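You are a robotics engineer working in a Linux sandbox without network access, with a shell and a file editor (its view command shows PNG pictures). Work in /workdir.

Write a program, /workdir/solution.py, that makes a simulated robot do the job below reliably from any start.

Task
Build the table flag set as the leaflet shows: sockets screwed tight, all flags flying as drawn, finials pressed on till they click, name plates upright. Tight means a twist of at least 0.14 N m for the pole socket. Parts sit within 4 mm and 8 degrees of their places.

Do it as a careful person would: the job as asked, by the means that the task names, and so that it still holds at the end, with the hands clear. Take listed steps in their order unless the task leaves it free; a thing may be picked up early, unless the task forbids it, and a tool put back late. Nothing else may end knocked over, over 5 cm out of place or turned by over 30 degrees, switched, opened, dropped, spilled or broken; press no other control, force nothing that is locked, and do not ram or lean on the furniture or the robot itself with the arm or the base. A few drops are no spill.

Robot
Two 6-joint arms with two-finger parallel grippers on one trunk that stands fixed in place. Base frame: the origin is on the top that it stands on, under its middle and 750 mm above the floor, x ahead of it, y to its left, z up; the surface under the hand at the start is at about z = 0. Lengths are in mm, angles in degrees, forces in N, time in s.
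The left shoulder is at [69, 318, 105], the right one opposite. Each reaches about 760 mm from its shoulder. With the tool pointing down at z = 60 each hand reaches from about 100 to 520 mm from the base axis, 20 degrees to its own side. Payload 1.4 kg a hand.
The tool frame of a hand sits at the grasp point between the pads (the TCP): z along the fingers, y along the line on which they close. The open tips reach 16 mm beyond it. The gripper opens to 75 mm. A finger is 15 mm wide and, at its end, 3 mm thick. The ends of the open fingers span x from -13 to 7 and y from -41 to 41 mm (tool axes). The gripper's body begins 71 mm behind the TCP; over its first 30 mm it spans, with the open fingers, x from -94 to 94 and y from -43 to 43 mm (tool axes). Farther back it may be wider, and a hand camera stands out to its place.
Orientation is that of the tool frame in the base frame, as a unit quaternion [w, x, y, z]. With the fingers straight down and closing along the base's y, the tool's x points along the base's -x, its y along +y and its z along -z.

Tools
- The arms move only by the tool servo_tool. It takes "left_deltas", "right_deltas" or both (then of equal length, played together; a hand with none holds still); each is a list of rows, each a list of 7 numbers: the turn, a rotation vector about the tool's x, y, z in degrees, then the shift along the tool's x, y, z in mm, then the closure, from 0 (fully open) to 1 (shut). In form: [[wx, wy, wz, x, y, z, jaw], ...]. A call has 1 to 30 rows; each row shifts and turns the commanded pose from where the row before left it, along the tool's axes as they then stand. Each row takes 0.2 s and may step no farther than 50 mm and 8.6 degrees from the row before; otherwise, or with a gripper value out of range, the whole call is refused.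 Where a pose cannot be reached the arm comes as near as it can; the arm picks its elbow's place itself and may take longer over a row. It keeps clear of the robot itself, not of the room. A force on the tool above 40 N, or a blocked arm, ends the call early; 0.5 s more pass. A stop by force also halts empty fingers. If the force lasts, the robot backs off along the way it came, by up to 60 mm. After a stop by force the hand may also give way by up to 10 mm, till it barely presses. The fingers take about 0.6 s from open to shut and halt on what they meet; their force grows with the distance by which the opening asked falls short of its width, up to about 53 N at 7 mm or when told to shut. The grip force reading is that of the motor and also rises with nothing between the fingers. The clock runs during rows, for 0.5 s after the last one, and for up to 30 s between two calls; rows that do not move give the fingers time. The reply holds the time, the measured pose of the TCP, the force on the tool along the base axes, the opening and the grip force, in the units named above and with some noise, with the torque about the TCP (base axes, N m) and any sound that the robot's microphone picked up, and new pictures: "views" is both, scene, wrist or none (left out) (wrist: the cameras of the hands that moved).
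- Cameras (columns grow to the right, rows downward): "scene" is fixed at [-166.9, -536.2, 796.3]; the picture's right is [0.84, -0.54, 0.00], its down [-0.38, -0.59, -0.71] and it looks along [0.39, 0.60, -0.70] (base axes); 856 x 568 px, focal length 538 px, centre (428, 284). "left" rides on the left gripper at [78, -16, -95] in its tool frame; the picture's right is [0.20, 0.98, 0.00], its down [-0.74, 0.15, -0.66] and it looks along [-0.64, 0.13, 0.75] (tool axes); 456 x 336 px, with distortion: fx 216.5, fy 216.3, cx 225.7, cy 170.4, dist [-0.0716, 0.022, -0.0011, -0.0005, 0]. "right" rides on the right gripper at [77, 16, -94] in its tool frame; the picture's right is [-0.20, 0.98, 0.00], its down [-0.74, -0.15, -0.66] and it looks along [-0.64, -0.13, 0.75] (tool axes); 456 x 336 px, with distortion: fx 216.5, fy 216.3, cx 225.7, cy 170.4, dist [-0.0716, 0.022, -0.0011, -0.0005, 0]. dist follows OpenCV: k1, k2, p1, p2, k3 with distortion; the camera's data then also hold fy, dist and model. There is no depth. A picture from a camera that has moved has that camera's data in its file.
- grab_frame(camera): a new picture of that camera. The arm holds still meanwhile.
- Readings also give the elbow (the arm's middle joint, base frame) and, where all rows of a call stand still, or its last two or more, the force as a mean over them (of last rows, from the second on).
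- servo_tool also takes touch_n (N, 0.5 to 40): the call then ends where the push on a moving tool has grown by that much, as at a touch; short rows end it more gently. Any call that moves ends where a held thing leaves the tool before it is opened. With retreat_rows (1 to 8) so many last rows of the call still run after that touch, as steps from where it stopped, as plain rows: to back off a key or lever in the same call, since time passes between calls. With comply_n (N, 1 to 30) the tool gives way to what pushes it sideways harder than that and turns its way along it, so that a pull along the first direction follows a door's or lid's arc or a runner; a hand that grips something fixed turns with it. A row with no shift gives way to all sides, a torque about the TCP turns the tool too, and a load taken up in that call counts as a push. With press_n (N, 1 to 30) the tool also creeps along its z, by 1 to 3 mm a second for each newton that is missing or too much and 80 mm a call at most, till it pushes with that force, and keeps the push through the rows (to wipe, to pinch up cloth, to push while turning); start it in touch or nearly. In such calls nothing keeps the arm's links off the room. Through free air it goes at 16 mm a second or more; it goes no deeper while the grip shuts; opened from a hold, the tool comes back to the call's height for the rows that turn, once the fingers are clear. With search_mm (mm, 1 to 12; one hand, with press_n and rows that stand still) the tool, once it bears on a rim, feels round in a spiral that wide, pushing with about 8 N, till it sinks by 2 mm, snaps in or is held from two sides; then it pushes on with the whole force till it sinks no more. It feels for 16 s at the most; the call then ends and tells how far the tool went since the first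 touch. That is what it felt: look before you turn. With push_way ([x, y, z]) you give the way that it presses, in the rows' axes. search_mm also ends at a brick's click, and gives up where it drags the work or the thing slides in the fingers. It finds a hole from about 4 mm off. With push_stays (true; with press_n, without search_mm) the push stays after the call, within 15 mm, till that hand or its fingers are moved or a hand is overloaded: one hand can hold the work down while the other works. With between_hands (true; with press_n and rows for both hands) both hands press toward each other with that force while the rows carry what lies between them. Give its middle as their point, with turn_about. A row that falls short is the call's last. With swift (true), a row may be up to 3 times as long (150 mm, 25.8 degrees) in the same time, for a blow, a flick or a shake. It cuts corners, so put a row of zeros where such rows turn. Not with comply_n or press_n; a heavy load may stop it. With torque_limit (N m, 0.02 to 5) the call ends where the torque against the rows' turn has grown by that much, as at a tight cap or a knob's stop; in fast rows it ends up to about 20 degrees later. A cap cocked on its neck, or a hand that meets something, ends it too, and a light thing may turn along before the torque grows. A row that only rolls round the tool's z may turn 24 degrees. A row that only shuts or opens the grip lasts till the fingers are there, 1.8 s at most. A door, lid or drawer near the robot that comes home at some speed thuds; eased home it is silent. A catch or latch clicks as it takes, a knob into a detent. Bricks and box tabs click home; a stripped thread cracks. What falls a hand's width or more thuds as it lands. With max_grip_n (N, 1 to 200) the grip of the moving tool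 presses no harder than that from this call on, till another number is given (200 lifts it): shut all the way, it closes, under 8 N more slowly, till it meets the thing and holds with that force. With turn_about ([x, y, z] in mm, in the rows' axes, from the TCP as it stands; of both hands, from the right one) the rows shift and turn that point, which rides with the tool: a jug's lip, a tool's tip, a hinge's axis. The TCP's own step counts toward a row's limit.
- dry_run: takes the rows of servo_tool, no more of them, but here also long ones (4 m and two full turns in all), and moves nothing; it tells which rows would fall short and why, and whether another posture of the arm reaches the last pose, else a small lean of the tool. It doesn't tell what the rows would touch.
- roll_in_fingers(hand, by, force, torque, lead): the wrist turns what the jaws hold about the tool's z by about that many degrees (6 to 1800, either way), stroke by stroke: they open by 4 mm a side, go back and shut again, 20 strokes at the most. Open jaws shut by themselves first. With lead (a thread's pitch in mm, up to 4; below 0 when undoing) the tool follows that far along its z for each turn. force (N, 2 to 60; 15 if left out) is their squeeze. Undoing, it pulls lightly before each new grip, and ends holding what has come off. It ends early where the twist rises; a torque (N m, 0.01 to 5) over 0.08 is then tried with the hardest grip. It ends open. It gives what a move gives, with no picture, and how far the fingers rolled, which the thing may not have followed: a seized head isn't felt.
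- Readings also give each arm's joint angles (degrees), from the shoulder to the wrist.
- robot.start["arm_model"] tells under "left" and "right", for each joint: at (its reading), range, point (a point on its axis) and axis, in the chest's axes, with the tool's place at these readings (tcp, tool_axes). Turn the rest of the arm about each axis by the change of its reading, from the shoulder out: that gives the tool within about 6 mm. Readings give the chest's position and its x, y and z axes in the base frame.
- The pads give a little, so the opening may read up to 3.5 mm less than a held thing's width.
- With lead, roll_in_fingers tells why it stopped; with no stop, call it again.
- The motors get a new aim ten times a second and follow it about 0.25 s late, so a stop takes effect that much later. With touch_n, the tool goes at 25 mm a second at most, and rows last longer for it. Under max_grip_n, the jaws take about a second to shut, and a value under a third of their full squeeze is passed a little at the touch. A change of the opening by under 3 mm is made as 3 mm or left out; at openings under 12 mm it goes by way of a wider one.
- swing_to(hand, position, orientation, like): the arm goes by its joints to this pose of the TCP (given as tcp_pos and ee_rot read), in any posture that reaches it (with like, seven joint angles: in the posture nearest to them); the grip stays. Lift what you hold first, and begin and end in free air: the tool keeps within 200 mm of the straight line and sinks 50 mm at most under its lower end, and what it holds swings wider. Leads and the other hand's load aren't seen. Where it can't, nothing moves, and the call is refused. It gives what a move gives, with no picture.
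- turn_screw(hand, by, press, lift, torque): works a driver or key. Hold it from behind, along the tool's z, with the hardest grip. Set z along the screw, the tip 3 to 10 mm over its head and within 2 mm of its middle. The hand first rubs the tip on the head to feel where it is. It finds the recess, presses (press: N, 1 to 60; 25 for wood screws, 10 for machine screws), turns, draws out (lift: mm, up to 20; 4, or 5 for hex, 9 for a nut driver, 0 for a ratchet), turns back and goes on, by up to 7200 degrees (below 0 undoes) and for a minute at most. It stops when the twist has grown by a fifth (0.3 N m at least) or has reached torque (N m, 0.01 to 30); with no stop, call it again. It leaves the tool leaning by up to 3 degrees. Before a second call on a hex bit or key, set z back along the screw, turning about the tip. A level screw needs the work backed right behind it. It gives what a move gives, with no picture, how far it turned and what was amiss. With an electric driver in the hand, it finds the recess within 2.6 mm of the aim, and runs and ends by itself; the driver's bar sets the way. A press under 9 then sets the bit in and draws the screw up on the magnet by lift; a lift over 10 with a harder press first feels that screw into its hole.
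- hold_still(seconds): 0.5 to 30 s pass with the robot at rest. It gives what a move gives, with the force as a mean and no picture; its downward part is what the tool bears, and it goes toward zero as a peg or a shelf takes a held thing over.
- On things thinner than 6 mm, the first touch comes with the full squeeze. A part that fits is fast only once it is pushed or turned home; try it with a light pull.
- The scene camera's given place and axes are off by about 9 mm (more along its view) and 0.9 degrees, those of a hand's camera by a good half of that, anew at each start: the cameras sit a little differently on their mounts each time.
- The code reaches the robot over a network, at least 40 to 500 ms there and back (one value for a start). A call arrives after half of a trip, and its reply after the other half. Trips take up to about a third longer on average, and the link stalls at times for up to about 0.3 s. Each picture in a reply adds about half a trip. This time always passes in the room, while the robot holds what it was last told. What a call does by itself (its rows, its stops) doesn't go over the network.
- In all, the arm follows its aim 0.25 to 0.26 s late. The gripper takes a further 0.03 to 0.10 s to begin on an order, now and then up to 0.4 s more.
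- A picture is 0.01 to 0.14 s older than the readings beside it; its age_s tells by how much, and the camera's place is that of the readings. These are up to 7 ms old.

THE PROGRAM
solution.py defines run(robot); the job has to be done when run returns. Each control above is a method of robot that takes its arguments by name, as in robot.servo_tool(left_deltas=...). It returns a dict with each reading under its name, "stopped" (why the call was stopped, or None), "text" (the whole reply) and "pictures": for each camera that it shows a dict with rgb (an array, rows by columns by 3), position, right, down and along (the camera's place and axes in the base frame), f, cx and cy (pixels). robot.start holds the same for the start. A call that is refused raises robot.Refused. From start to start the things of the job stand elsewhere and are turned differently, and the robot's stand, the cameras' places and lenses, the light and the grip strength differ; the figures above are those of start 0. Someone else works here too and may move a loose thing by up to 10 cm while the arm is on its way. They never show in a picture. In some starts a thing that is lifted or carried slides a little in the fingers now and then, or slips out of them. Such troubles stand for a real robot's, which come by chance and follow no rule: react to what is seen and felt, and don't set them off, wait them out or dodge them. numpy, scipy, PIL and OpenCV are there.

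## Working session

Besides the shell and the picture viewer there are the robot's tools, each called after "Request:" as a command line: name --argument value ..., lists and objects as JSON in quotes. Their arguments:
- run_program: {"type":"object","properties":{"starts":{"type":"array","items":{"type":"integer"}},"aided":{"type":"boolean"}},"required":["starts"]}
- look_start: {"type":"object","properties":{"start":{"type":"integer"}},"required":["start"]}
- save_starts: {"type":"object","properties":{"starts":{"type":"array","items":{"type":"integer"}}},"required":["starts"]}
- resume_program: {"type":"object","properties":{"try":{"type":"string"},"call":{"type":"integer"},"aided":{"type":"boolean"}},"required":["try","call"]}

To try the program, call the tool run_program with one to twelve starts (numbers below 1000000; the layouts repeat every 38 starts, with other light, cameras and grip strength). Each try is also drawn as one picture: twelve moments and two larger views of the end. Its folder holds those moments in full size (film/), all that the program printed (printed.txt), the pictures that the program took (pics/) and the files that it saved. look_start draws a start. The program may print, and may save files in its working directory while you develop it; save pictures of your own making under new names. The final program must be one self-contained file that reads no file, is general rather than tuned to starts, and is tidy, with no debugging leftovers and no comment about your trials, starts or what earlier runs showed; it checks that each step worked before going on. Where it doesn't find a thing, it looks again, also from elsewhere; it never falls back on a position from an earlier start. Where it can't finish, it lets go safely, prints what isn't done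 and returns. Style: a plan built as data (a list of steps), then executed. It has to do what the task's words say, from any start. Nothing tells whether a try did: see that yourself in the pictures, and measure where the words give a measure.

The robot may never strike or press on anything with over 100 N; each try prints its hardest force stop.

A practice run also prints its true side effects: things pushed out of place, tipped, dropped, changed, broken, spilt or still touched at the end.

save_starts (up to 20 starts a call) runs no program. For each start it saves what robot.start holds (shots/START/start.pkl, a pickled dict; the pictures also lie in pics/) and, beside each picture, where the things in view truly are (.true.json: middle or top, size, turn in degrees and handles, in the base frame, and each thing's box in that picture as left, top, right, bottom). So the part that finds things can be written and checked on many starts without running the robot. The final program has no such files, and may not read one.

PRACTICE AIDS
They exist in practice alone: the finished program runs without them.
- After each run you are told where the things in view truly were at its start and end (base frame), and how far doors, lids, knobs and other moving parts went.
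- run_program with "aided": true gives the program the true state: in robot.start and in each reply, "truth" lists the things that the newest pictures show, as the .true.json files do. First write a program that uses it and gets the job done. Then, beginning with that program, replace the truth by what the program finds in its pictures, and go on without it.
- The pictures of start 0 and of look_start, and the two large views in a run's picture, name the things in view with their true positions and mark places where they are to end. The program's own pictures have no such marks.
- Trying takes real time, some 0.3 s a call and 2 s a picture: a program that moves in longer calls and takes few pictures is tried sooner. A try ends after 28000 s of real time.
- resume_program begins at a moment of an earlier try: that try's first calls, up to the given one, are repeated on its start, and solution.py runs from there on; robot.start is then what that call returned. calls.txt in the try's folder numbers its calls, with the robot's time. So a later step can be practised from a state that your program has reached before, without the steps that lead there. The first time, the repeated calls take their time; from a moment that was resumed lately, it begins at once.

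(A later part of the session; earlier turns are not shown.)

```bash
cd /workdir && sed -n 290,530p src/l_handling.py; cat off.py
```

```text
def poke(arm, tools):
    """Comes down to the first pose of a path, pushes along it, and leaves upward."""
    arm.glide(tools[0], 6)
    arm.follow(arm.postures(tools[1:]))
    print("    pushed", offset(arm.tool, tools[-1]))
    arm.glide(shift(*(6 * unit(tools[-2, :3, 3] - tools[-1, :3, 3]) + 2 * UP)) @ arm.tool, 4)
    arm.glide(shift(z=POKE_RISE) @ arm.tool, 8)
    withdraw(arm, 22)


def best_shove(cell, errand):
    """An arm, a path of its tool and the way that a lying thing then goes, for a push to where it is easier to take."""
    thing, others, choices = errand.thing, cell.others(errand.thing), []
    body = carry(thing.pose, thing.kind.solids[0].corners)
    middle, top, height = body.mean(0), body[:, Z].max(), np.ptp(body[:, Z])
    points = np.pad(np.concatenate([thing.kind.corners, thing.kind.balls[:, :3]]), ((0, 0), (0, 1)))
    for face in turn(Z, np.arange(0, 360, 20)):
        way = face[:3, Y]
        slides = pose(position=np.outer(np.linspace(0, SHOVE, 8), way))
        gaps = gap_to_things(moved_balls(shift(z=3) @ slides @ thing.pose, points), others)
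        if gaps.min() < min(gaps[0], 1) - 0.7:
            continue
        behind, found = ((middle - body) @ way).max(), []
        faces = shift(*middle[:2], top) @ face @ shift(y=np.array([-behind - 4, SHOVE - height / 2]))
        for dip, arm in itertools.product((height - 3.5, height - 7, height - 10.5), cell.free_arms()):
            if dip > 1.5 and not any(np.isfinite(cost) for cost, *_ in found if dip < height - 4):
                paths = touching_poses(faces, POKES, dip)
                tips = moved_balls(paths, SHUT_FINGERS)
                paths = paths[(gap_to_things(tips, others).min(1) > 1.5) & (gap_to_things(tips[:, 0], [thing]) > 1)]
                found.append((*best_poke(cell.space(arm, work_hand(arm, 0), [thing]), paths, 300), dip, arm) if len(paths) else (np.inf,))
        cost, *best = min(found, key=lambda choice: choice[0], default=(np.inf,))
        if np.isfinite(cost):
            posture, dip, arm = best
            shoved = Thing(thing.kind, slides[-1] @ thing.pose)
            room = min(other.distance(shoved.middle()[None] + 20 * UP)[0] for other in others if other.kind not in (SOCKET, FINIAL))
            cost += min([14] + [costs.min() for *_, costs in holds(cell, errand, shoved)]) - min(room, 70) / 12 + (height - dip) / 4 + cell.rng.random()
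            first, last = touching_poses(faces, posture[None], dip)[0]
            choices.append((cost, arm, nudge(first, offset(last, first) * np.r_[0, eased(14)][:, None]), slides[-1]))
            print("      shove", heading(face, Y), cost, arm.name, dip, room)
    return min(choices, key=lambda choice: choice[0])[1:] if choices else None


def shove(cell, errand, views):
    """Pushes a thing that no hand gets round to where there is more room; tells whether a finger got to it."""
    thing, choice = errand.thing, best_shove(cell, errand)
    if not choice:
        return False
    (arm, tools, slide), before = choice, thing.middle()
    print("    shove", arm.name, before, slide[:3, 3], 180 - lean(tools[0]))
    cell.go(arm, arm.postures(shift(z=POKE_RISE) @ tools[0]), 0)
    confirm(cell, thing, arm.look(), views)
    tools = shift(*thing.middle() - before) @ tools
    arm.line_up(shift(z=14) @ tools[0], -UP, 1.5, 2)
    thing.pose, thing.missed = slide @ thing.pose, ()
    poke(arm, tools)
    return True


# ---------------------------------------------------------------- getting a part into the right grip

@dataclass
class Errand:
    """A thing that is to get to a goal.

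    move(arm, grips, grasps, costs) gives the cheapest Move there, or None. rests are the ways to leave the thing
    on the table between two grips, from the last to the first: its pose, and the leans at which it may be let go."""
    thing: Thing
    grips: tuple
    rise: float
    move: callable
    rests: tuple = ()


LIFT, LOW_LIFT = 35.0, 20.0
LYING_LEANS = (0, -11, 10, -22, 20)


def holds(cell, errand, thing):
    """The ways in which the thing is held or could be taken, as (arm, grips, grasps, costs)."""
    arm = cell.holder(thing)
    if arm:
        return [(arm, arm.grips, arm.grasp[None], np.zeros(1))]
    rise = errand.rise if thing is errand.thing else LIFT
    options = [(arm, grips, *pick_options(cell, arm, thing, grips, rise, [errand.thing])) for arm in cell.arms for grips in errand.grips]
    return [option for option in options if len(option[2])]


def free_spots(cell, thing):
    """Places on the bare table for a thing, far apart, those with most room and nearest to the base first."""
    room = np.min([other.distance(cell.bare + 5 * UP) for other in cell.others(thing)], 0) - min(thing.kind.size.max() / 2, 50)
    worth = np.minimum(room, 55) - 0.06 * length(cell.bare - cell.base.middle()) - 0.12 * np.abs(cell.bare[:, X] - 290)
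    worth[room < 10] = -np.inf
    while np.isfinite(worth.max()):
        spot = cell.bare[worth.argmax()]
        worth[length(cell.bare - spot) < 70] = -np.inf
        yield spot


def resting_moves(cell, thing, options, rest, leans, drop=0.5):
    """Moves that leave a thing on the table in a certain way, at one free spot after the other."""
    is_round = abs(thing.kind.size[X] - thing.kind.size[Y]) < 1
    upright = is_round and lean(rest) < 10
    spins = np.arange(0, 360, 15) if is_round and not upright and cell.holder(thing) else [0]
    for spot in itertools.islice(free_spots(cell, thing), 8):
        for yaws in np.split(np.arange(0, 360, 15), 1 if upright else 4):
            yaw, tilt, spin = grid(yaws, leans, spins)
            goals = shift(*spot) @ turn(Z, yaw) @ turn(Y, tilt) @ rest @ turn(Z, spin)
            goals[:, 2, 3] += drop - carry(goals, thing.kind.corners)[..., 2].min(1)
            free = gap_to_things(moved_balls(shift(z=12) @ goals, thing.kind.balls), cell.others(thing)) > 9
            move = cheapest(cheapest_move(cell, arm, thing, grips, grasps, costs, goals[free], (tilt[free] / 12) ** 2, LIFT)
                            for arm, grips, grasps, costs in options)
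            if move:
                move.resting = shift(*spot) @ turn(Z, yaw[np.abs(goals - move.goal).sum((1, 2)).argmin()]) @ rest
                yield move


def next_move(cell, errand, thing, stops):
    """The first move of a cheap way to the goal with at most so many stops on the table, at the cost of the whole way."""
    options = holds(cell, errand, thing)
    found = [cheapest(errand.move(*option) for option in options)]
    for later, (rest, leans) in enumerate(errand.rests[:stops] if options else ()):
        if any(found):
            break
        for move in itertools.islice(resting_moves(cell, errand.thing, options, rest, leans), 8):
            onward = next_move(cell, errand, Thing(thing.kind, move.resting), later)
            if onward:
                move.cost += onward.cost + 3
                found.append(move)
            if len(found) > (3 if thing is errand.thing else 1):
                break
    return cheapest(found)


def easiest(cell, errands):
    """Of the errands for parts that are all alike, the one whose part is in hand, or else the one that costs least."""
    def cost(errand):
        move = next_move(cell, errand, errand.thing, len(errand.rests))
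        return (move.cost if move else 50) + 6 * errand.thing.tries

    errands = [errand for errand in errands if cell.holder(errand.thing)] or errands
    return min(errands, key=cost) if len(errands) > 1 else errands[0]


def any_grip(arm, grips, grasps, costs):
    """The move of an errand that has no goal but to get the thing into a hand."""
    return Move(costs.min(), arm, grips, grasps[costs.argmin()], np.eye(4)) if len(costs) else None


def best_meeting(cell, giver, errand, away):
    """A posture in which an arm holds out a thing that it carries, and the other arm's move with it, which begins with a shift away."""
    thing, taker, count, found = errand.thing, cell.other(giver), 4000, []
    carried, tools = giver.load()[thing], pose(Rotation.random(count, cell.rng).as_matrix())
    tools[:, :3, 3] = cell.rng.uniform((200, -60, 140), (380, 60, 280), (count, 3)) - tools[:, :3, :3] @ carry(carried, [thing.kind.middle])[0]
    tools, costs = cheap_first(tools, reach_costs(giver, tools, 0) + 2 * giver.side * tools[:, Y, Z] + 2 * cell.rng.random(count), 300)
    for tool, cost in list(zip(*cheap_first(tools, np.where(cell.space(giver).clearance(giver.solve(tools)) > 20, costs, np.inf), 80))):
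        for grips in errand.grips:
            space = cell.space(taker, gripper_balls(taker.side, grips.opening), [thing], giver.solve(tool))
            takes = tool @ carried @ np.array([grips.tools, shift(*away) @ grips.tools])
            free, costs = cheap_first(np.arange(len(grips.tools)), grips.costs + reach_costs(taker, takes[0], 0) + reach_costs(taker, takes[1], 0), 100)
            for some in takes:
                free, costs = cheap_first(free, costs + room_costs(space, some[free], 0), 100)
            move = errand.move(taker, grips, grips.tools[free], cost + costs)
            found += [(giver.solve(tool), move)] * bool(move)
        if len(found) > 20:
            break
    if not found:
        raise Trouble(f"both hands don't get to the {thing.kind.name}")
    return min(found, key=lambda meeting: meeting[1].cost)


def meet(cell, giver, errand, away=(0, 0, 0)):
    """Has the other hand grip a thing that one hand carries; that one is then busy holding it still."""
    thing, (posture, move) = errand.thing, best_meeting(cell, giver, errand, away)
    print("    meet", giver.name, move.cost, move.grips.width, move.grasp[:3, 3])
    cell.go(giver, posture)
    check_grip(giver)
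    cell.busy, taker = giver, move.arm
    views = [cell.look_at(thing.middle(), 190, skip=[thing], elevation=35)]
    views.append(cell.look_at(thing.middle(), 190, skip=[thing], apart_from=views, elevation=35))
    cell.go(taker, taker.postures(thing.pose @ move.grasp @ shift(z=-APPROACH)), move.grips.opening)
    views = [view.behind(giver) for view in views + [taker.look()]]
    seen = max((fit_thing(thing.kind, start, views, cell.others(thing), (5, 5, 5, 4, 4, 4))
                for start in (thing.pose, best_shift(thing.kind.drawn, thing.pose, views, 14))), key=lambda seen: seen.score)
    print(f"    offered {seen.score:.2f} {seen.support:.2f}", offset(seen.pose, thing.pose))
    if not seen.support > 0.5:
        raise Trouble(f"the {thing.kind.name} is not where the {giver.name} hand holds it out")
    thing.pose = seen.pose
    take_hold(taker, thing, move)


def hand_over(cell, giver):
    """Of two hands that grip the same load, has the busy one let go and leave."""
    let_go(giver)
    withdraw(giver, 50)
    cell.busy = cell.other(giver)
    cell.park(giver)
    cell.busy = None
    check_grip(cell.other(giver))


def fetch(cell, kind, errand_for, k):
    """Gets a part of a kind into a hand, if need be by way of the table, so that it can go to place k; gives that move."""
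    for arm in cell.arms:
        if arm.held is not None and arm.held.kind is not kind:
            put_away(cell, arm)
    errand = easiest(cell, [errand_for(cell, thing, k) for thing in cell.loose(kind)])
    thing = errand.thing
    thing.tries += 1
    helps = 0
    for _ in range(12):
        holder = cell.holder(thing)
        if not holder:
            views = locate(cell, thing)
            thing.pose = squared_up(thing.pose) if kind in (SOCKET, FINIAL, POLE) else thing.pose
        move = next_move(cell, errand, thing, len(errand.rests))
        if (not move or len(thing.missed) > 1) and not holder and helps < 5 and (kind in (SOCKET, FINIAL) or lean(thing.pose) > 45):
            helps += 1
            if shove(cell, errand, views) or lay_down_pole(cell, thing):
                continue
        if not move:
            raise Trouble(f"no way is found to move the {kind.name}")
        print(f"    move: {move.arm.name} cost {move.cost:.1f} w {move.grips.width} grasp at", move.grasp[:3, 3], f"tilt {180 - lean(move.grasp):.0f} goal", move.goal[:3, 3], f"lean {lean(move.goal):.0f}")
        if not holder:
            pick(cell, thing, move, views, errand.rise)
        elif move.resting is None:
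            return move
        else:
            set_down(cell, move, LIFT)
    raise Trouble(f"the {kind.name} can't be got into a fit grip")


def put_away(cell, arm):
    """Leaves what a hand holds on the table."""
    options = [(arm, arm.grips, arm.grasp[None], np.zeros(1))]
    for drop, rest in itertools.product((0.5, 5, 12), arm.held.kind.rests[:0:-1] if arm.held.kind is POLE else arm.held.kind.rests[::-1]):
        for move in resting_moves(cell, arm.held, options, rest, LYING_LEANS, drop):
            return set_down(cell, move, LIFT)
    raise Trouble(f"there is no place to leave the {arm.held.kind.name}")
# off.load(run, ck) -> the cell as checkpointed, without a robot
import S,pickle,time
from S import *
np.set_printoptions(precision=1,suppress=True,linewidth=170)
def _named():
    out={}
    for k,v in vars(S).items():
        if isinstance(v,type) and v.__module__=='S' or isinstance(v,(Kind,Thing,Grips)): out[k]=v
        elif isinstance(v,(tuple,list)) and v and isinstance(v[0],(Kind,Thing,Grips)): out.update({f'{k}{i}':x for i,x in enumerate(v)})
    return out
def load(run,ck):
    named=_named(); named['robot']=None
    class U(pickle.Unpickler):
        def persistent_load(s,k): return named[k]
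    with open(f'/workdir/runs/{run}/ck_{ck:04d}.pkl','rb') as f:
        pickle.load(f); cell,state=U(f).load()
    cell.busy=None; cell.zones=[]; cell.lost=getattr(cell,'lost',set()); cell.troubles=getattr(cell,'troubles',0)
    for a in cell.arms: a.riders=getattr(a,'riders',{}); a.shunned=getattr(a,'shunned',[]); a.heard=''; a.stale=getattr(a,'stale',0); a.arrived=getattr(a,'arrived',None)
    return cell
```

```bash
cd /workdir && cat > t91.py <<'EOF'
import build; build.build((),'S.py')
from off import *
cell=load('041_start63',984); k=0; plate=cell.all(PLATES[k])[0]
print(plate.pose, cell.base.pose, seat(cell,SLOTS[k],22)[:3,3], heading(cell.base.pose))
e=plate_errand(cell,plate,k)
for arm in cell.arms:
    g,c=pick_options(cell,arm,plate,PLATE_GRIPS,LIFT); print(arm.name,'picks',len(g))
    m=e.move(arm,PLATE_GRIPS,PLATE_GRIPS.tools,PLATE_GRIPS.costs); print('  any grasp ->',m and (m.cost,m.grasp[:3,3],180-lean(m.grasp),lean(m.goal)))
    if len(g): m=e.move(arm,PLATE_GRIPS,g,c); print('  own ->',m and m.cost)
EOF
python t91.py; for r in 037_start63 040_start63; do python sm.py ${r%_*} 2>/dev/null | grep -A8 "$r" | grep -i "plaslo" | head -3; done; cat feas.py | head -40
```

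```text
[[   1.    -0.1    0.   289.3]
 [   0.1    1.    -0.1 -270.5]
 [  -0.     0.1    1.     4.5]
 [   0.     0.     0.     1. ]] [[ -0.9   0.4   0.  246.4]
 [ -0.4  -0.9   0.  121.5]
 [  0.    0.    1.    0.6]
 [  0.    0.    0.    1. ]] [320.1 188.6  22.3] -155.2304768089743
left picks 0
  any grasp -> (np.float64(2.168806292452236), array([ 2.3, -0. , 33. ]), np.float64(0.0), np.float64(8.144925990805064))
right picks 23
  any grasp -> (np.float64(9.12491301392163), array([-7.1, -0. , 29.6]), np.float64(40.0), np.float64(5.645481304824748))
  own -> None
# feas.py [starts]: plans the whole job offline from the cell as it was after taking stock
import sys,glob,re,off
from off import *
def first(start):
    d=sorted(glob.glob(f'/workdir/runs/03[3-9]_start{start}')+glob.glob(f'/workdir/runs/0[4-9]?_start{start}'))
    for r in d:
        for fn in sorted(glob.glob(r+'/ck_*.pkl')):
            c=pickle.load(open(fn,'rb'))
            if 'screw' in c[4]:
                cell=load(r.split('/')[-1],c[2]); cell.zones=[]; cell.troubles=0
                for a in cell.arms: a.shunned=[]; a.stale=0; a.read=mirrored(PARKED,a.side)-a.build.zero; a.width=a.opening=75
                return cell
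ERR={SOCKET:socket_errand,POLE:pole_errand,FINIAL:finial_errand,**{f:flag_errand for f in FLAGS},**{p:plate_errand for p in PLATES}}
def final(cell,kind,k):
    return {SOCKET:seat(cell,STUDS[k],SOCKET_SEATED),POLE:seat(cell,STUDS[k],POLE_SEATED),FINIAL:leaning_top(cell,k)@shift(z=-9)}.get(kind,seat(cell,STUDS[k],COLLAR_TOP) if kind in FLAGS else seat(cell,SLOTS[k%2],PLATE_SEATED))
def simulate(cell,hook=None):
    out=[]
    for step in make_plan():
        if not step.kind: continue
        kind,k=step.kind,step.place
        for t in cell.loose(kind):
            if kind in (SOCKET,FINIAL,POLE): t.pose=squared_up(t.pose)
        e=easiest(cell,[ERR[kind](cell,t,k) for t in cell.loose(kind)]); th=e.thing; s=''
        for n in range(4):
            m=next_move(cell,e,th,len(e.rests))
            if m is None:
                s+='X'+('p' if not holds(cell,e,th) else 'g')+str(th.middle()[:2].round().astype(int))
                if hook: hook(cell,e)
                break
            s+=m.arm.name[0]+(f'{m.cost:.0f}' if n==0 else '')
            if m.resting is None: break
            th.pose=m.resting
        th.pose=final(cell,kind,k); cell.mounted[kind,k]=th
        if kind is SOCKET:
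            try: a,g=best_stroke(cell,th); s+=f'/{len(g)}' if len(g)<15 else ''
            except Trouble: s+='/Xs'
        if kind in FLAGS:
            for a in (8,-8):
                try: best_push(cell,k,a,0)
                except Trouble: s+='/Xpush'
```

```bash
cd /workdir && cat src/p_flags.py
```

```text
# ---------------------------------------------------------------- flags

SLEEVE_GRIPS = Grips(FLAGS[0], 14.6, 28, 20, lambda x, height, tilt, depth: ((height - 30) / 20) ** 2 + ((abs(tilt) - 65) / 50) ** 2 + ((depth - 6) / 7) ** 2,
                     [0], (22, 36, 48), ROUND, both_ways(range(30, 151, 10)), (4, 9), rolls=True)
PINCH_GRIPS = Grips(FLAGS[0], 14.6, 22, 20, lambda x, height, tilt, depth: 8 / np.maximum(overhang(tilt, depth), 0.1) + ((height - 30) / 20) ** 2 + ((abs(tilt) - 90) / 16) ** 2,
                    [0], (18, 30, 42), both_ways([*range(52, 73, 4), *range(108, 129, 4)]), both_ways(range(70, 111, 10)), np.arange(11.5, 16, 0.7), press=2.5, rolls=True)
CLOTH_GRIPS = Grips(FLAGS[0], 1.2, 18, 20, lambda x, height, tilt, depth: 1 + ((x - 30) / 35) ** 2 + ((abs(tilt) - 55) / 60) ** 2,
                    (25, 50, 78), (14, 30, 46), (0, 180), np.arange(-170, 171, 10), (8,))
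FLAG_END_GRIPS = Grips(FLAGS[0], 60, 72, 15, lambda x, height, tilt, depth: 2 + ((depth - 8) / 7) ** 2,
                       [0], [0], (0, 180), np.arange(-180, 180, 7.5), (6, 9.5, 12), shift(z=30) @ turn(X, 90))
FLAG_GRIPS = (SLEEVE_GRIPS, PINCH_GRIPS, CLOTH_GRIPS, FLAG_END_GRIPS)
FLAG_RESTS = tuple((lying, (0, -10, 10)) for lying in FLAGS[0].rests[1:])
CLOTH_TOP = COLLAR_TOP + 58
PULL, TUGS, ROCKING = 70.0, (8, 16, 23, 29), 16.0  # the room, the forces and the degrees to and fro for drawing one flag from another


def free_swing(cell, flag, k):
    """The angles from the base's x, to either side, at which a flag can hang on its pole and still be swung home."""
    angles = np.arange(0, 360, 10)
    balls = moved_balls(seat(cell, STUDS[k], COLLAR_TOP) @ turn(Z, angles), flag.kind.balls)
    free = gap_to_things(balls, cell.others(flag, cell.mounted[POLE, k])) > 2
    return np.r_[0, angles[1:][np.cumprod(free[1:]) > 0], -angles[1:][np.cumprod(free[:0:-1]) > 0]]


def flag_errand(cell, flag, k):
    yaws = np.unique(wrap(free_swing(cell, flag, k)))
    goals = seat(cell, STUDS[k], COLLAR_TOP) @ turn(Z, yaws)
    cloths = [obstacle("cloth", other.kind.solids[1:], other.pose) for other in cell.all(*FLAGS) if other in cell.mounted.values()]
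    gaps = gap_to_things(moved_balls(goals, flag.kind.balls[flag.kind.balls[:, X] > 10]), cloths)
    goal_costs = (yaws != 0) * (1 + np.abs(yaws) / 70 + 8 * ramp(gaps, 16, 3))

    def move(arm, grips, grasps, costs):
        return None if grips is FLAG_END_GRIPS else cheapest_move(cell, arm, flag, grips, grasps, costs, goals, goal_costs, POLE_TOP - COLLAR_TOP + 17)

    return Errand(flag, FLAG_GRIPS, 40, move, FLAG_RESTS)


def covered(cell, flag):
    """Whether another loose flag lies on this one."""
    others = [other for other in cell.loose(*FLAGS) if other is not flag]
    rising = moved_balls(shift(z=np.array([10, 20, 30])) @ flag.pose, flag.kind.balls)
    return not cell.holder(flag) and gap_to_things(rising, others).min() < -0.5


def wedging(poses, other):
    """How deep the cloth of a flag at these poses is in the sleeve of another, or the other's cloth in its sleeve."""
    cloth, relative = np.column_stack(grid(np.linspace(7, 91, 22), [0], np.linspace(2, 58, 15))), inverse(other.pose) @ poses
    return -np.min([FLAGS[0].solids[0].distance(carry(T, cloth)).min(-1) for T in (relative, inverse(relative))], 0)


def stuck_to(flag, flags, depth=2.5):
    return [other for other in flags if other is not flag and wedging(flag.pose, other) > depth]


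def junction(flag, other):
    """Where two flags are stuck together, as a frame whose y is square to the cloth that sticks in a sleeve."""
    spots = np.column_stack(grid(np.linspace(7, 91, 43), [0], np.linspace(2, 58, 29)))
    gaps = [FLAGS[0].solids[0].distance(carry(inverse(two.pose) @ one.pose, spots)) for one, two in ((flag, other), (other, flag))]
    cloth, gaps = min(zip((flag, other), gaps), key=lambda pair: np.sort(pair[1])[:20].sum())
    return cloth.pose @ shift(*spots[gaps < max(gaps.min(), 0) + 1].mean(0))


def way_out(flag, other, handy=np.zeros(3)):
    """The direction, in a flag's frame and along the cloth that is stuck, in which it soon comes free of another; best near a handy one."""
    ways = (junction(flag, other) @ turn(Y, np.arange(0, 360, 10)))[:, :3, X]
    stuck = wedging(pose(position=ways[:, None] * np.arange(100, -1, -4)[:, None]) @ flag.pose, other) > -3
    return ways[(stuck.argmax(1) + ways @ (3 * unit(flag.middle() - other.middle()) + 12 * handy)).argmax()] @ flag.pose[:3, :3]


def grip_against(way):
    """The move of an errand that wants a thing in a hand which can draw it that way, in the thing's frame, along its fingers."""
    return lambda arm, grips, grasps, costs: any_grip(arm, grips, grasps, costs + 5 * (1 + grasps[:, :3, Z] @ way))


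def tug(giver, taker, way):
    """Has two hands draw their flags apart ever harder, one of them rocking its flag; tells whether they came apart."""
    hands, joint = (giver, taker), junction(taker.held, giver.held)
    starts = [hand.tool for hand in hands]

    def bear(hand, force, tool):
        posture = hand.postures(tool)
        aim = hand.build.read_joints(posture, 0) + hand.push_offset(posture, force, way)
        hand.servo(np.linspace(hand.aim, aim, int(np.abs(aim - hand.aim).max() / 2.5) + 3)[1:])
        return offset(starts[0] @ inverse(giver.tool) @ taker.tool @ inverse(starts[1]) @ joint, joint)[:3] @ way

    parted = False
    for hand in hands:
        hand.set_opening(0, max_grip_n=200)
    try:
        for force, angle in itertools.product(TUGS, ROCKING * np.array([0, 1, -1, 1, -1, 1, -1, 0])):
            if angle == 0:
                bear(giver, -force, starts[0])
            apart = bear(taker, force, joint @ turn(Y, angle) @ inverse(joint) @ starts[1])
            print(f"    tug {force} {angle} apart {apart:.1f}", untwist(inverse(joint) @ starts[0] @ inverse(giver.tool) @ taker.tool @ inverse(starts[1]) @ joint), giver.force, taker.force, giver.width, taker.width)
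            if angle == 0:
                taker.look(), giver.look()
            parted = apart > 38
            if parted:
                break
    finally:
        for hand, start, side in zip(hands, starts, (0, 1)):
            bear(hand, 0, shift(*PULL * way * side * parted) @ start)
    return parted


def pull_apart(cell, knot):
    """Lifts flags that are stuck together, passes them on till a hand has a firm grip on the midmost, and pulls the others off it."""
    poses, links = {flag: flag.pose for flag in knot}, {flag: len(stuck_to(flag, knot)) for flag in knot}
    first = easiest(cell, [Errand(flag, FLAG_GRIPS[:3], 40, grip_against(way_out(flag, stuck_to(flag, knot)[0]))) for flag in knot])
    arm = fetch(cell, first.thing.kind, lambda *_: first, None).arm
    while len(poses) > 1:
        arm.riders = {flag: inverse(poses[arm.held]) @ at for flag, at in poses.items() if flag is not arm.held}
        arm.set_opening(0)
        midmost, taker = links[arm.held] >= len(poses) - 1, cell.other(arm)
        flag = (min if midmost else max)(arm.riders, key=links.get)
        way = way_out(flag, arm.held, arm.tool[:3, Z])
        pulls = midmost and arm.grips is not PINCH_GRIPS
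        print("    tangle", arm.name, arm.held.kind.name, flag.kind.name, pulls, way, flag.pose[:3, :3] @ way @ arm.tool[:3, :3])
        meet(cell, arm, Errand(flag, (CLOTH_GRIPS, SLEEVE_GRIPS), 0, grip_against(way)), PULL * way * pulls)
        if not pulls:
            arm.riders, taker.riders = {}, {other: inverse(poses[flag]) @ at for other, at in poses.items() if other is not flag}
            hand_over(cell, arm)
            arm = taker
            continue
        riders, arm.riders = arm.riders, {other: at for other, at in arm.riders.items() if other is not flag}
        try:
            if not tug(arm, taker, flag.pose[:3, :3] @ way):
                raise Trouble("the flags don't come apart")
        except Trouble:
            let_go(taker)
            arm.riders = riders
            withdraw(taker, 50)
            cell.park(taker)
            raise
        del poses[flag]
        cell.busy = None
        check_grip(taker)
        put_away(cell, taker)
    put_away(cell, arm)


def untangle_flags(cell):
    flags = cell.all(*FLAGS)
    for count in range(4):
        for arm in cell.arms:
            if arm.held is not None:
                put_away(cell, arm)
        for flag in flags:
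            if count or cell.troubles or stuck_to(flag, flags, -3):
                locate(cell, flag)
        knot = [flag for flag in flags if stuck_to(flag, flags)]
        if not knot:
            return
        pull_apart(cell, knot)
    raise Trouble("the flags don't come apart")


def hang_flag(cell, k):
    flag = cell.all(FLAGS[k])[0]
    if covered(cell, flag) and not cell.troubles:
        raise Trouble(f"the {flag.kind.name} lies under another")
    move = fetch(cell, FLAGS[k], flag_errand, k)
    arm = move.arm
    print("    flag yaw", heading(inverse(cell.base.pose) @ move.goal), arm.grips.width, arm.grips.opening)
    Insertion(cell, move, Thing(BARE_TOP, seat(cell, STUDS[k], POLE_TOP)), POLE_TOP - COLLAR_TOP, (1.3, 1.3), 10).run()
    lower(arm, seat(cell, STUDS[k], COLLAR_TOP), POLE_TOP - COLLAR_TOP, 20, max_grip_n=4)
    let_go(arm)
    flag.pose, cell.mounted[flag.kind, k] = seat(cell, STUDS[k], COLLAR_TOP) @ turn(Z, heading(inverse(cell.base.pose) @ flag.pose)), flag
    withdraw(arm)


def sight_flag(cell, k):
    """Finds how a flag hangs on its pole, and gives its angle from the base's x."""
    flag, pole = cell.mounted[FLAGS[k], k], cell.mounted[POLE, k]
    hung = seat(cell, STUDS[k], COLLAR_TOP) @ turn(Z, heading(inverse(cell.base.pose) @ flag.pose))
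    views, others = [], cell.others(flag, pole)
    for count in (2, 1, 1):
        views = look_round(cell, carry(hung, [(35, 0, 40)])[0], 190, count, views, skip=[flag, pole], elevation=50)
        best = max((fit_thing(flag.kind, start, views, others, (1.5, 1.5, 1, 1.2, 1.2, 8), pivot=(0, 0, 0))
                    for start in [hung] + likely_turns(flag.kind, hung, views, np.arange(0, 360, 4))), key=lambda seen: seen.score + seen.support)
        print(f"    flag seen {best.score:.2f} {best.support:.2f}", untwist(inverse(seat(cell, STUDS[k], COLLAR_TOP)) @ best.pose))
        if best.support > 0.6:
            break
    if not best.support > 0.4:
        check_seat(cell, flag.kind, k)
        raise Trouble(f"the {flag.kind.name} is not to be seen on its pole")
    flag.pose = best.pose
    return heading(inverse(cell.base.pose) @ flag.pose)


def best_push(cell, k, start, end):
    """An arm and a path of its tool that push the cloth from one angle round to another, or else half of the way."""
    flag, axis, way = cell.mounted[FLAGS[k], k], seat(cell, STUDS[k], CLOTH_TOP), np.sign(end - start)
    axis[:2, 3] = flag.at(0, 0, 52)[:2] if abs(start) < 30 else cell.mounted[POLE, k].at(0, 0, 135)[:2]

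    def path(postures, radius, angles):
        return touching_poses(axis @ turn(Z, angles) @ shift(radius) @ turn(Z, 90 - 90 * way), postures, 13)

    choices = []
    for share, radius, arm in itertools.product((1, 0.5), (72, 55, 38), cell.free_arms()):
        if choices and share < 1:
            break
        ends = start - 12 * way, start + share * (end - start)
        space = cell.space(arm, arm.hand(0), [flag])
        space.things.append(obstacle("sleeve", flag.kind.solids[:1], flag.pose))
        cost, posture = best_poke(space, path(POKES, radius, np.linspace(*ends, int(abs(ends[1] - ends[0]) / 25) + 2)), 40)
        if np.isfinite(cost):
            angles = ends[0] + (ends[1] - ends[0]) * np.r_[0, eased(int(abs(ends[1] - ends[0]) / 3) + 3)]
            choices.append((cost + (72 - radius) / 12, arm, path(posture[None], radius, angles)[0]))
    if not choices:
        raise Trouble(f"no finger gets to the {flag.kind.name}")
    return min(choices, key=lambda choice: choice[0])[1:]


def fly_flag(cell, k, within=3, goal=0):
    """Swings a flag round its pole with a fingertip till it flies along the base, or at an angle to it; tells how many pushes that took."""
    flag, way, overshoot = cell.mounted[FLAGS[k], k], 0, 0
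    for count in range(8):
        angle, cell.zones = sight_flag(cell, k), []
        if abs(angle - goal) < max(within, 0.7 * count):
            return count
        overshoot = np.clip(overshoot + 0.8 * way * (angle - goal), -5, 5) if abs(angle - goal) < 8 else 0
        swing = free_swing(cell, flag, k)
        if abs(angle) > 90 and not swing.min() - 20 < angle < swing.max() + 20:
            angle -= np.sign(angle) * 360
        way = np.sign(goal - angle)
        arm, tools = best_push(cell, k, angle, goal - way * min(overshoot, abs(goal - angle) - 0.5))
        print("    push", arm.name, angle, 180 - lean(tools[0]), len(tools))
        cell.go(arm, arm.postures(shift(z=POKE_RISE) @ tools[0]), 0)
        poke(arm, tools)
        flag.pose = seat(cell, STUDS[k], COLLAR_TOP) @ turn(Z, goal)
        cell.zones = [obstacle("swing of the cloth", [lathe([(0, 93), (60, 93)])], flag.pose)]
    raise Trouble(f"the {flag.kind.name} doesn't stay where it is pushed")


def fit_flag(cell, k):
    if (FLAGS[k], k) not in cell.mounted:
        hang_flag(cell, k)
    fly_flag(cell, k)


def check_flags(cell):
    """Looks at every flag again, and sets right those that have been brushed aside."""
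    for _ in range(3):
        if not sum(fly_flag(cell, k, 4) for k in (2, 1, 0)):
            return
    raise Trouble("the flags don't all stay along the base")
```

```bash
cd /workdir && ./seg.sh 041_start56 63 60 170 | grep -v "base seen"; echo; ./seg.sh 041_start60 73 75 170
```

```text
== ck 63 clock 137 cpu 11 next 0 find the parts
## find the parts 0
== ck 63 clock 137 cpu 31 next 0 pull apart any flags that are stuck together
## pull apart any flags that are stuck together 0
German flag scores 0.72 0.92 (known 0.72 0.92), 2.5 mm from where it was, lean 1
office flag scores 0.81 0.85 (known 0.73 0.86), 1.4 mm from where it was, lean 90
German flag scores 0.78 0.94 (known 0.64 0.86), 2.1 mm from where it was, lean 2
move: right cost 0.9 w 14.6 grasp at [ 1. 0.27 41.22] tilt 30 goal [0. 0. 0.] lean 0
confirmed 0.27 0.76 [-0.34 -0.95 0.05 0.18 -0.52 0.02]
flag board seen 0.77 0.92 [-1.95 -0.52 0.59] [-0.1 0.04 0.04]
pick miss [-1.69 -0.7 0.51 -0.11 0.02 -0.04]
the German flag has slid in the fingers (0.55)
in hand: width 13.8 support 0.86 n 106 [ -0.67 -0.26 -7.29 0.99 -178.37 -0.71] [0.29 0.26 0.46 0.44 0.47 1.99]
flag board seen 0.66 0.76 [-1.93 -0.89 -0. ] [-0.13 0.06 0.19]
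move: right cost 9.9 w 14.6 grasp at [-1.44 -0.79 19.63] tilt 151 goal [0. 0. 0.] lean 0
tangle right German flag office flag True [ 0.01 1. -0.02] [-0.48 0.01 0.88]
meet right 4.7447302334512935 1.2 [55.77 0. 20. ]
in hand: width 14.3 support 0.42 n 105 [ 0.89 -0.21 -0.56 -0.3 2.46 0.63] [0.17 0.18 0.57 0.34 0.27 1.07]
offered 0.05 0.28 [ 5.49 -11.3 8.92 -1.57 1.08 -0.04]
TROUBLE at call 99 []
pull apart any flags that are stuck together: the office flag is not where the right hand holds it out
in hand: width 14.3 support 0.43 n 110 [-0.05 0.1 -0.55 0.14 -0.38 -0.44] [0.19 0.18 0.55 0.33 0.28 1.21]
== ck 100 clock 256 cpu 42 next 0 pull apart any flags that are stuck together
## pull apart any flags that are stuck together 1
TROUBLE at call 100 []
pull apart any flags that are stuck together: there is no place to leave the German flag
in hand: width 14.3 support 0.38 n 103 [-0.04 -0.07 0.01 0.12 0.12 -0.27] [0.24 0.22 0.59 0.42 0.39 1.09]
TROUBLE at call 101 []
put the part down: there is no place to leave the German flag
== ck 101 clock 259 cpu 45 next 0 pull apart any flags that are stuck together
## pull apart any flags that are stuck together 2
TROUBLE at call 101 []
pull apart any flags that are stuck together: there is no place to leave the German flag
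in hand: width 14.3 support 0.41 n 109 [-0.15 -0.05 0.54 -0.28 0.12 0.11] [0.19 0.19 0.56 0.35 0.29 1.04]
== ck 102 clock 262 cpu 46 next 0 pull apart any flags that are stuck together
## pull apart any flags that are stuck together 3
TROUBLE at call 102 []
pull apart any flags that are stuck together: there is no place to leave the German flag
in hand: width 14.3 support 0.41 n 102 [-0.03 -0.03 0.18 -0.09 0.06 0.37] [0.21 0.22 0.58 0.41 0.33 1.41]
TROUBLE at call 103 []
put the part down: there is no place to leave the German flag
== ck 103 clock 264 cpu 49 next 0 pull apart any flags that are stuck together
## pull apart any flags that are stuck together 4
TROUBLE at call 103 []
pull apart any flags that are stuck together: there is no place to leave the German flag
in hand: width 14.3 support 0.41 n 101 [-0.14 -0.13 0.85 -0.25 0.71 0.58] [0.22 0.21 0.56 0.41 0.36 1.22]
== ck 104 clock 267 cpu 50 next 0 pull apart any flags that are stuck together
## pull apart any flags that are stuck together 5
TROUBLE at call 104 []
pull apart any flags that are stuck together: there is no place to leave the German flag
in hand: width 14.3 support 0.41 n 100 [ 0.45 0.17 -0.97 0.1 -0.61 -0.16] [0.22 0.2 0.57 0.4 0.33 1.18]
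TROUBLE at call 105 []
put the part down: there is no place to leave the German flag
## end
in hand: width 14.3 support 0.39 n 104 [-0.36 0.05 0.09 0.04 -0.66 0.33] [0.23 0.23 0.58 0.44 0.38 1.15]
TROUBLE at call 106 []
put the part down: there is no place to leave the German flag
not done
end clock 282.9 cpu 53 calls 109

== ck 73 clock 212 cpu 40 next 0 pull apart any flags that are stuck together
## pull apart any flags that are stuck together 0
German flag scores 0.63 0.83 (known 0.56 0.82), 0.5 mm from where it was, lean 89
Chinese flag scores 0.79 0.86 (known 0.65 0.86), 0.4 mm from where it was, lean 89
Chinese flag scores 0.76 0.87 (known 0.64 0.87), 1.2 mm from where it was, lean 90
move: right cost 12.4 w 14.6 grasp at [-4.98 12.33 23.29] tilt 70 goal [0. 0. 0.] lean 0
confirmed 0.64 0.94 [ 0.07 -0.21 0.09 0.06 -0.27 0.04]
flag board seen 0.20 1.00 [ 0.61 -0.74 -0.22] [-0.19 -0.08 -0.31]
pick miss [-1.05 0.4 0.1 -0.04 -0.02 0.32]
the Chinese flag has slid in the fingers (0.63)
in hand: width 13.3 support 0.86 n 121 [-2.33 -0.23 -2.02 -0.92 5.63 -1.66] [0.28 0.14 0.32 0.16 0.17 0.14]
flag board seen 0.09 0.83 [ 0.46 -0.77 -0.28] [-0.26 -0.11 -0.06]
move: right cost 6.9 w 14.6 grasp at [-6.52 14.54 26.85] tilt 64 goal [0. 0. 0.] lean 0
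tangle right Chinese flag German flag False [-0.53 0.01 -0.85] [ 0.03 -0.9 0.43]
meet right 3.868716981546715 1.2 [71.09 0. 9.36]
in hand: width 13.1 support 0.83 n 121 [-0.23 -0.12 -0.24 -0.02 -0.12 -0.07] [0.25 0.14 0.34 0.17 0.18 0.13]
offered 0.49 0.66 [-0.54 -0.24 -0.55 2.18 -1.2 1.09]
pick miss [-0.27 0.82 -1.01 -0.04 0.3 -0.05]
in hand: width 0.7 support 0.62 n 178 [-0.68 0.48 2.32 0.23 1.13 0.33] [0.25 0.15 0.23 0.12 0.16 0.12]
tangle left German flag Chinese flag True [-0.98 0. 0.17] [0.15 0. 0.99]
meet left -0.5489106914073568 14.6 [-3.86 -1.04 25.51]
in hand: width 0.7 support 0.56 n 177 [ 0.17 -0.06 0.12 0.11 0.05 0.02] [0.25 0.16 0.24 0.12 0.17 0.13]
offered 0.46 0.89 [ 2.5 -0.41 0.43 0.11 -1.61 2.41]
pick miss [ 1.94 0.89 0.76 -0.09 -0.21 -0.17]
tug 8 0.0 apart 3.7 [-3.36 1.28 2.05 1.12 -0.35 0.96] [-3.4 -6.2 0.1] [-3.5 6.4 0.9] 0.7 13.4
TROUBLE at call 142 []
pull apart any flags that are stuck together: the right arm can't reach that far
in hand: width 0.7 support 0.54 n 178 [ 0.47 -0.49 -1.11 -0.39 -1.03 0.25] [0.23 0.18 0.26 0.11 0.19 0.14]
== ck 143 clock 392 cpu 54 next 0 pull apart any flags that are stuck together
## pull apart any flags that are stuck together 1
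TROUBLE at call 143 []
pull apart any flags that are stuck together: there is no place to leave the German flag
in hand: width 0.7 support 0.54 n 178 [-0.05 0.04 0.12 0.03 0.1 -0.02] [0.23 0.18 0.27 0.11 0.19 0.14]
TROUBLE at call 144 []
put the part down: there is no place to leave the German flag
== ck 144 clock 395 cpu 56 next 0 pull apart any flags that are stuck together
## pull apart any flags that are stuck together 2
TROUBLE at call 144 []
pull apart any flags that are stuck together: there is no place to leave the German flag
in hand: width 0.7 support 0.55 n 178 [-0.16 0.4 0.87 0.26 0.78 -0.25] [0.25 0.17 0.24 0.12 0.17 0.13]
== ck 145 clock 398 cpu 58 next 0 pull apart any flags that are stuck together
## pull apart any flags that are stuck together 3
TROUBLE at call 145 []
pull apart any flags that are stuck together: there is no place to leave the German flag
in hand: width 0.7 support 0.54 n 178 [-0.05 -0.04 -0.13 -0. -0.13 0.04] [0.25 0.17 0.24 0.12 0.17 0.13]
TROUBLE at call 146 []
put the part down: there is no place to leave the German flag
== ck 146 clock 401 cpu 60 next 0 pull apart any flags that are stuck together
## pull apart any flags that are stuck together 4
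TROUBLE at call 146 []
pull apart any flags that are stuck together: there is no place to leave the German flag
in hand: width 0.7 support 0.54 n 178 [-0.06 0.03 0.09 0.02 0.04 -0.01] [0.23 0.17 0.25 0.12 0.17 0.13]
== ck 147 clock 404 cpu 62 next 0 pull apart any flags that are stuck together
## pull apart any flags that are stuck together 5
TROUBLE at call 147 []
pull apart any flags that are stuck together: there is no place to leave the German flag
in hand: width 0.7 support 0.54 n 178 [-0.09 -0.06 -0.08 0.03 -0.02 0.06] [0.24 0.17 0.24 0.12 0.17 0.13]
TROUBLE at call 148 []
put the part down: there is no place to leave the German flag
## end
in hand: width 0.7 support 0.54 n 178 [ 0.15 0.03 0.12 -0. 0.1 -0.05] [0.25 0.17 0.24 0.12 0.17 0.13]
TROUBLE at call 149 []
put the part down: there is no place to leave the German flag
not done
end clock 416.9 cpu 65 calls 150
```

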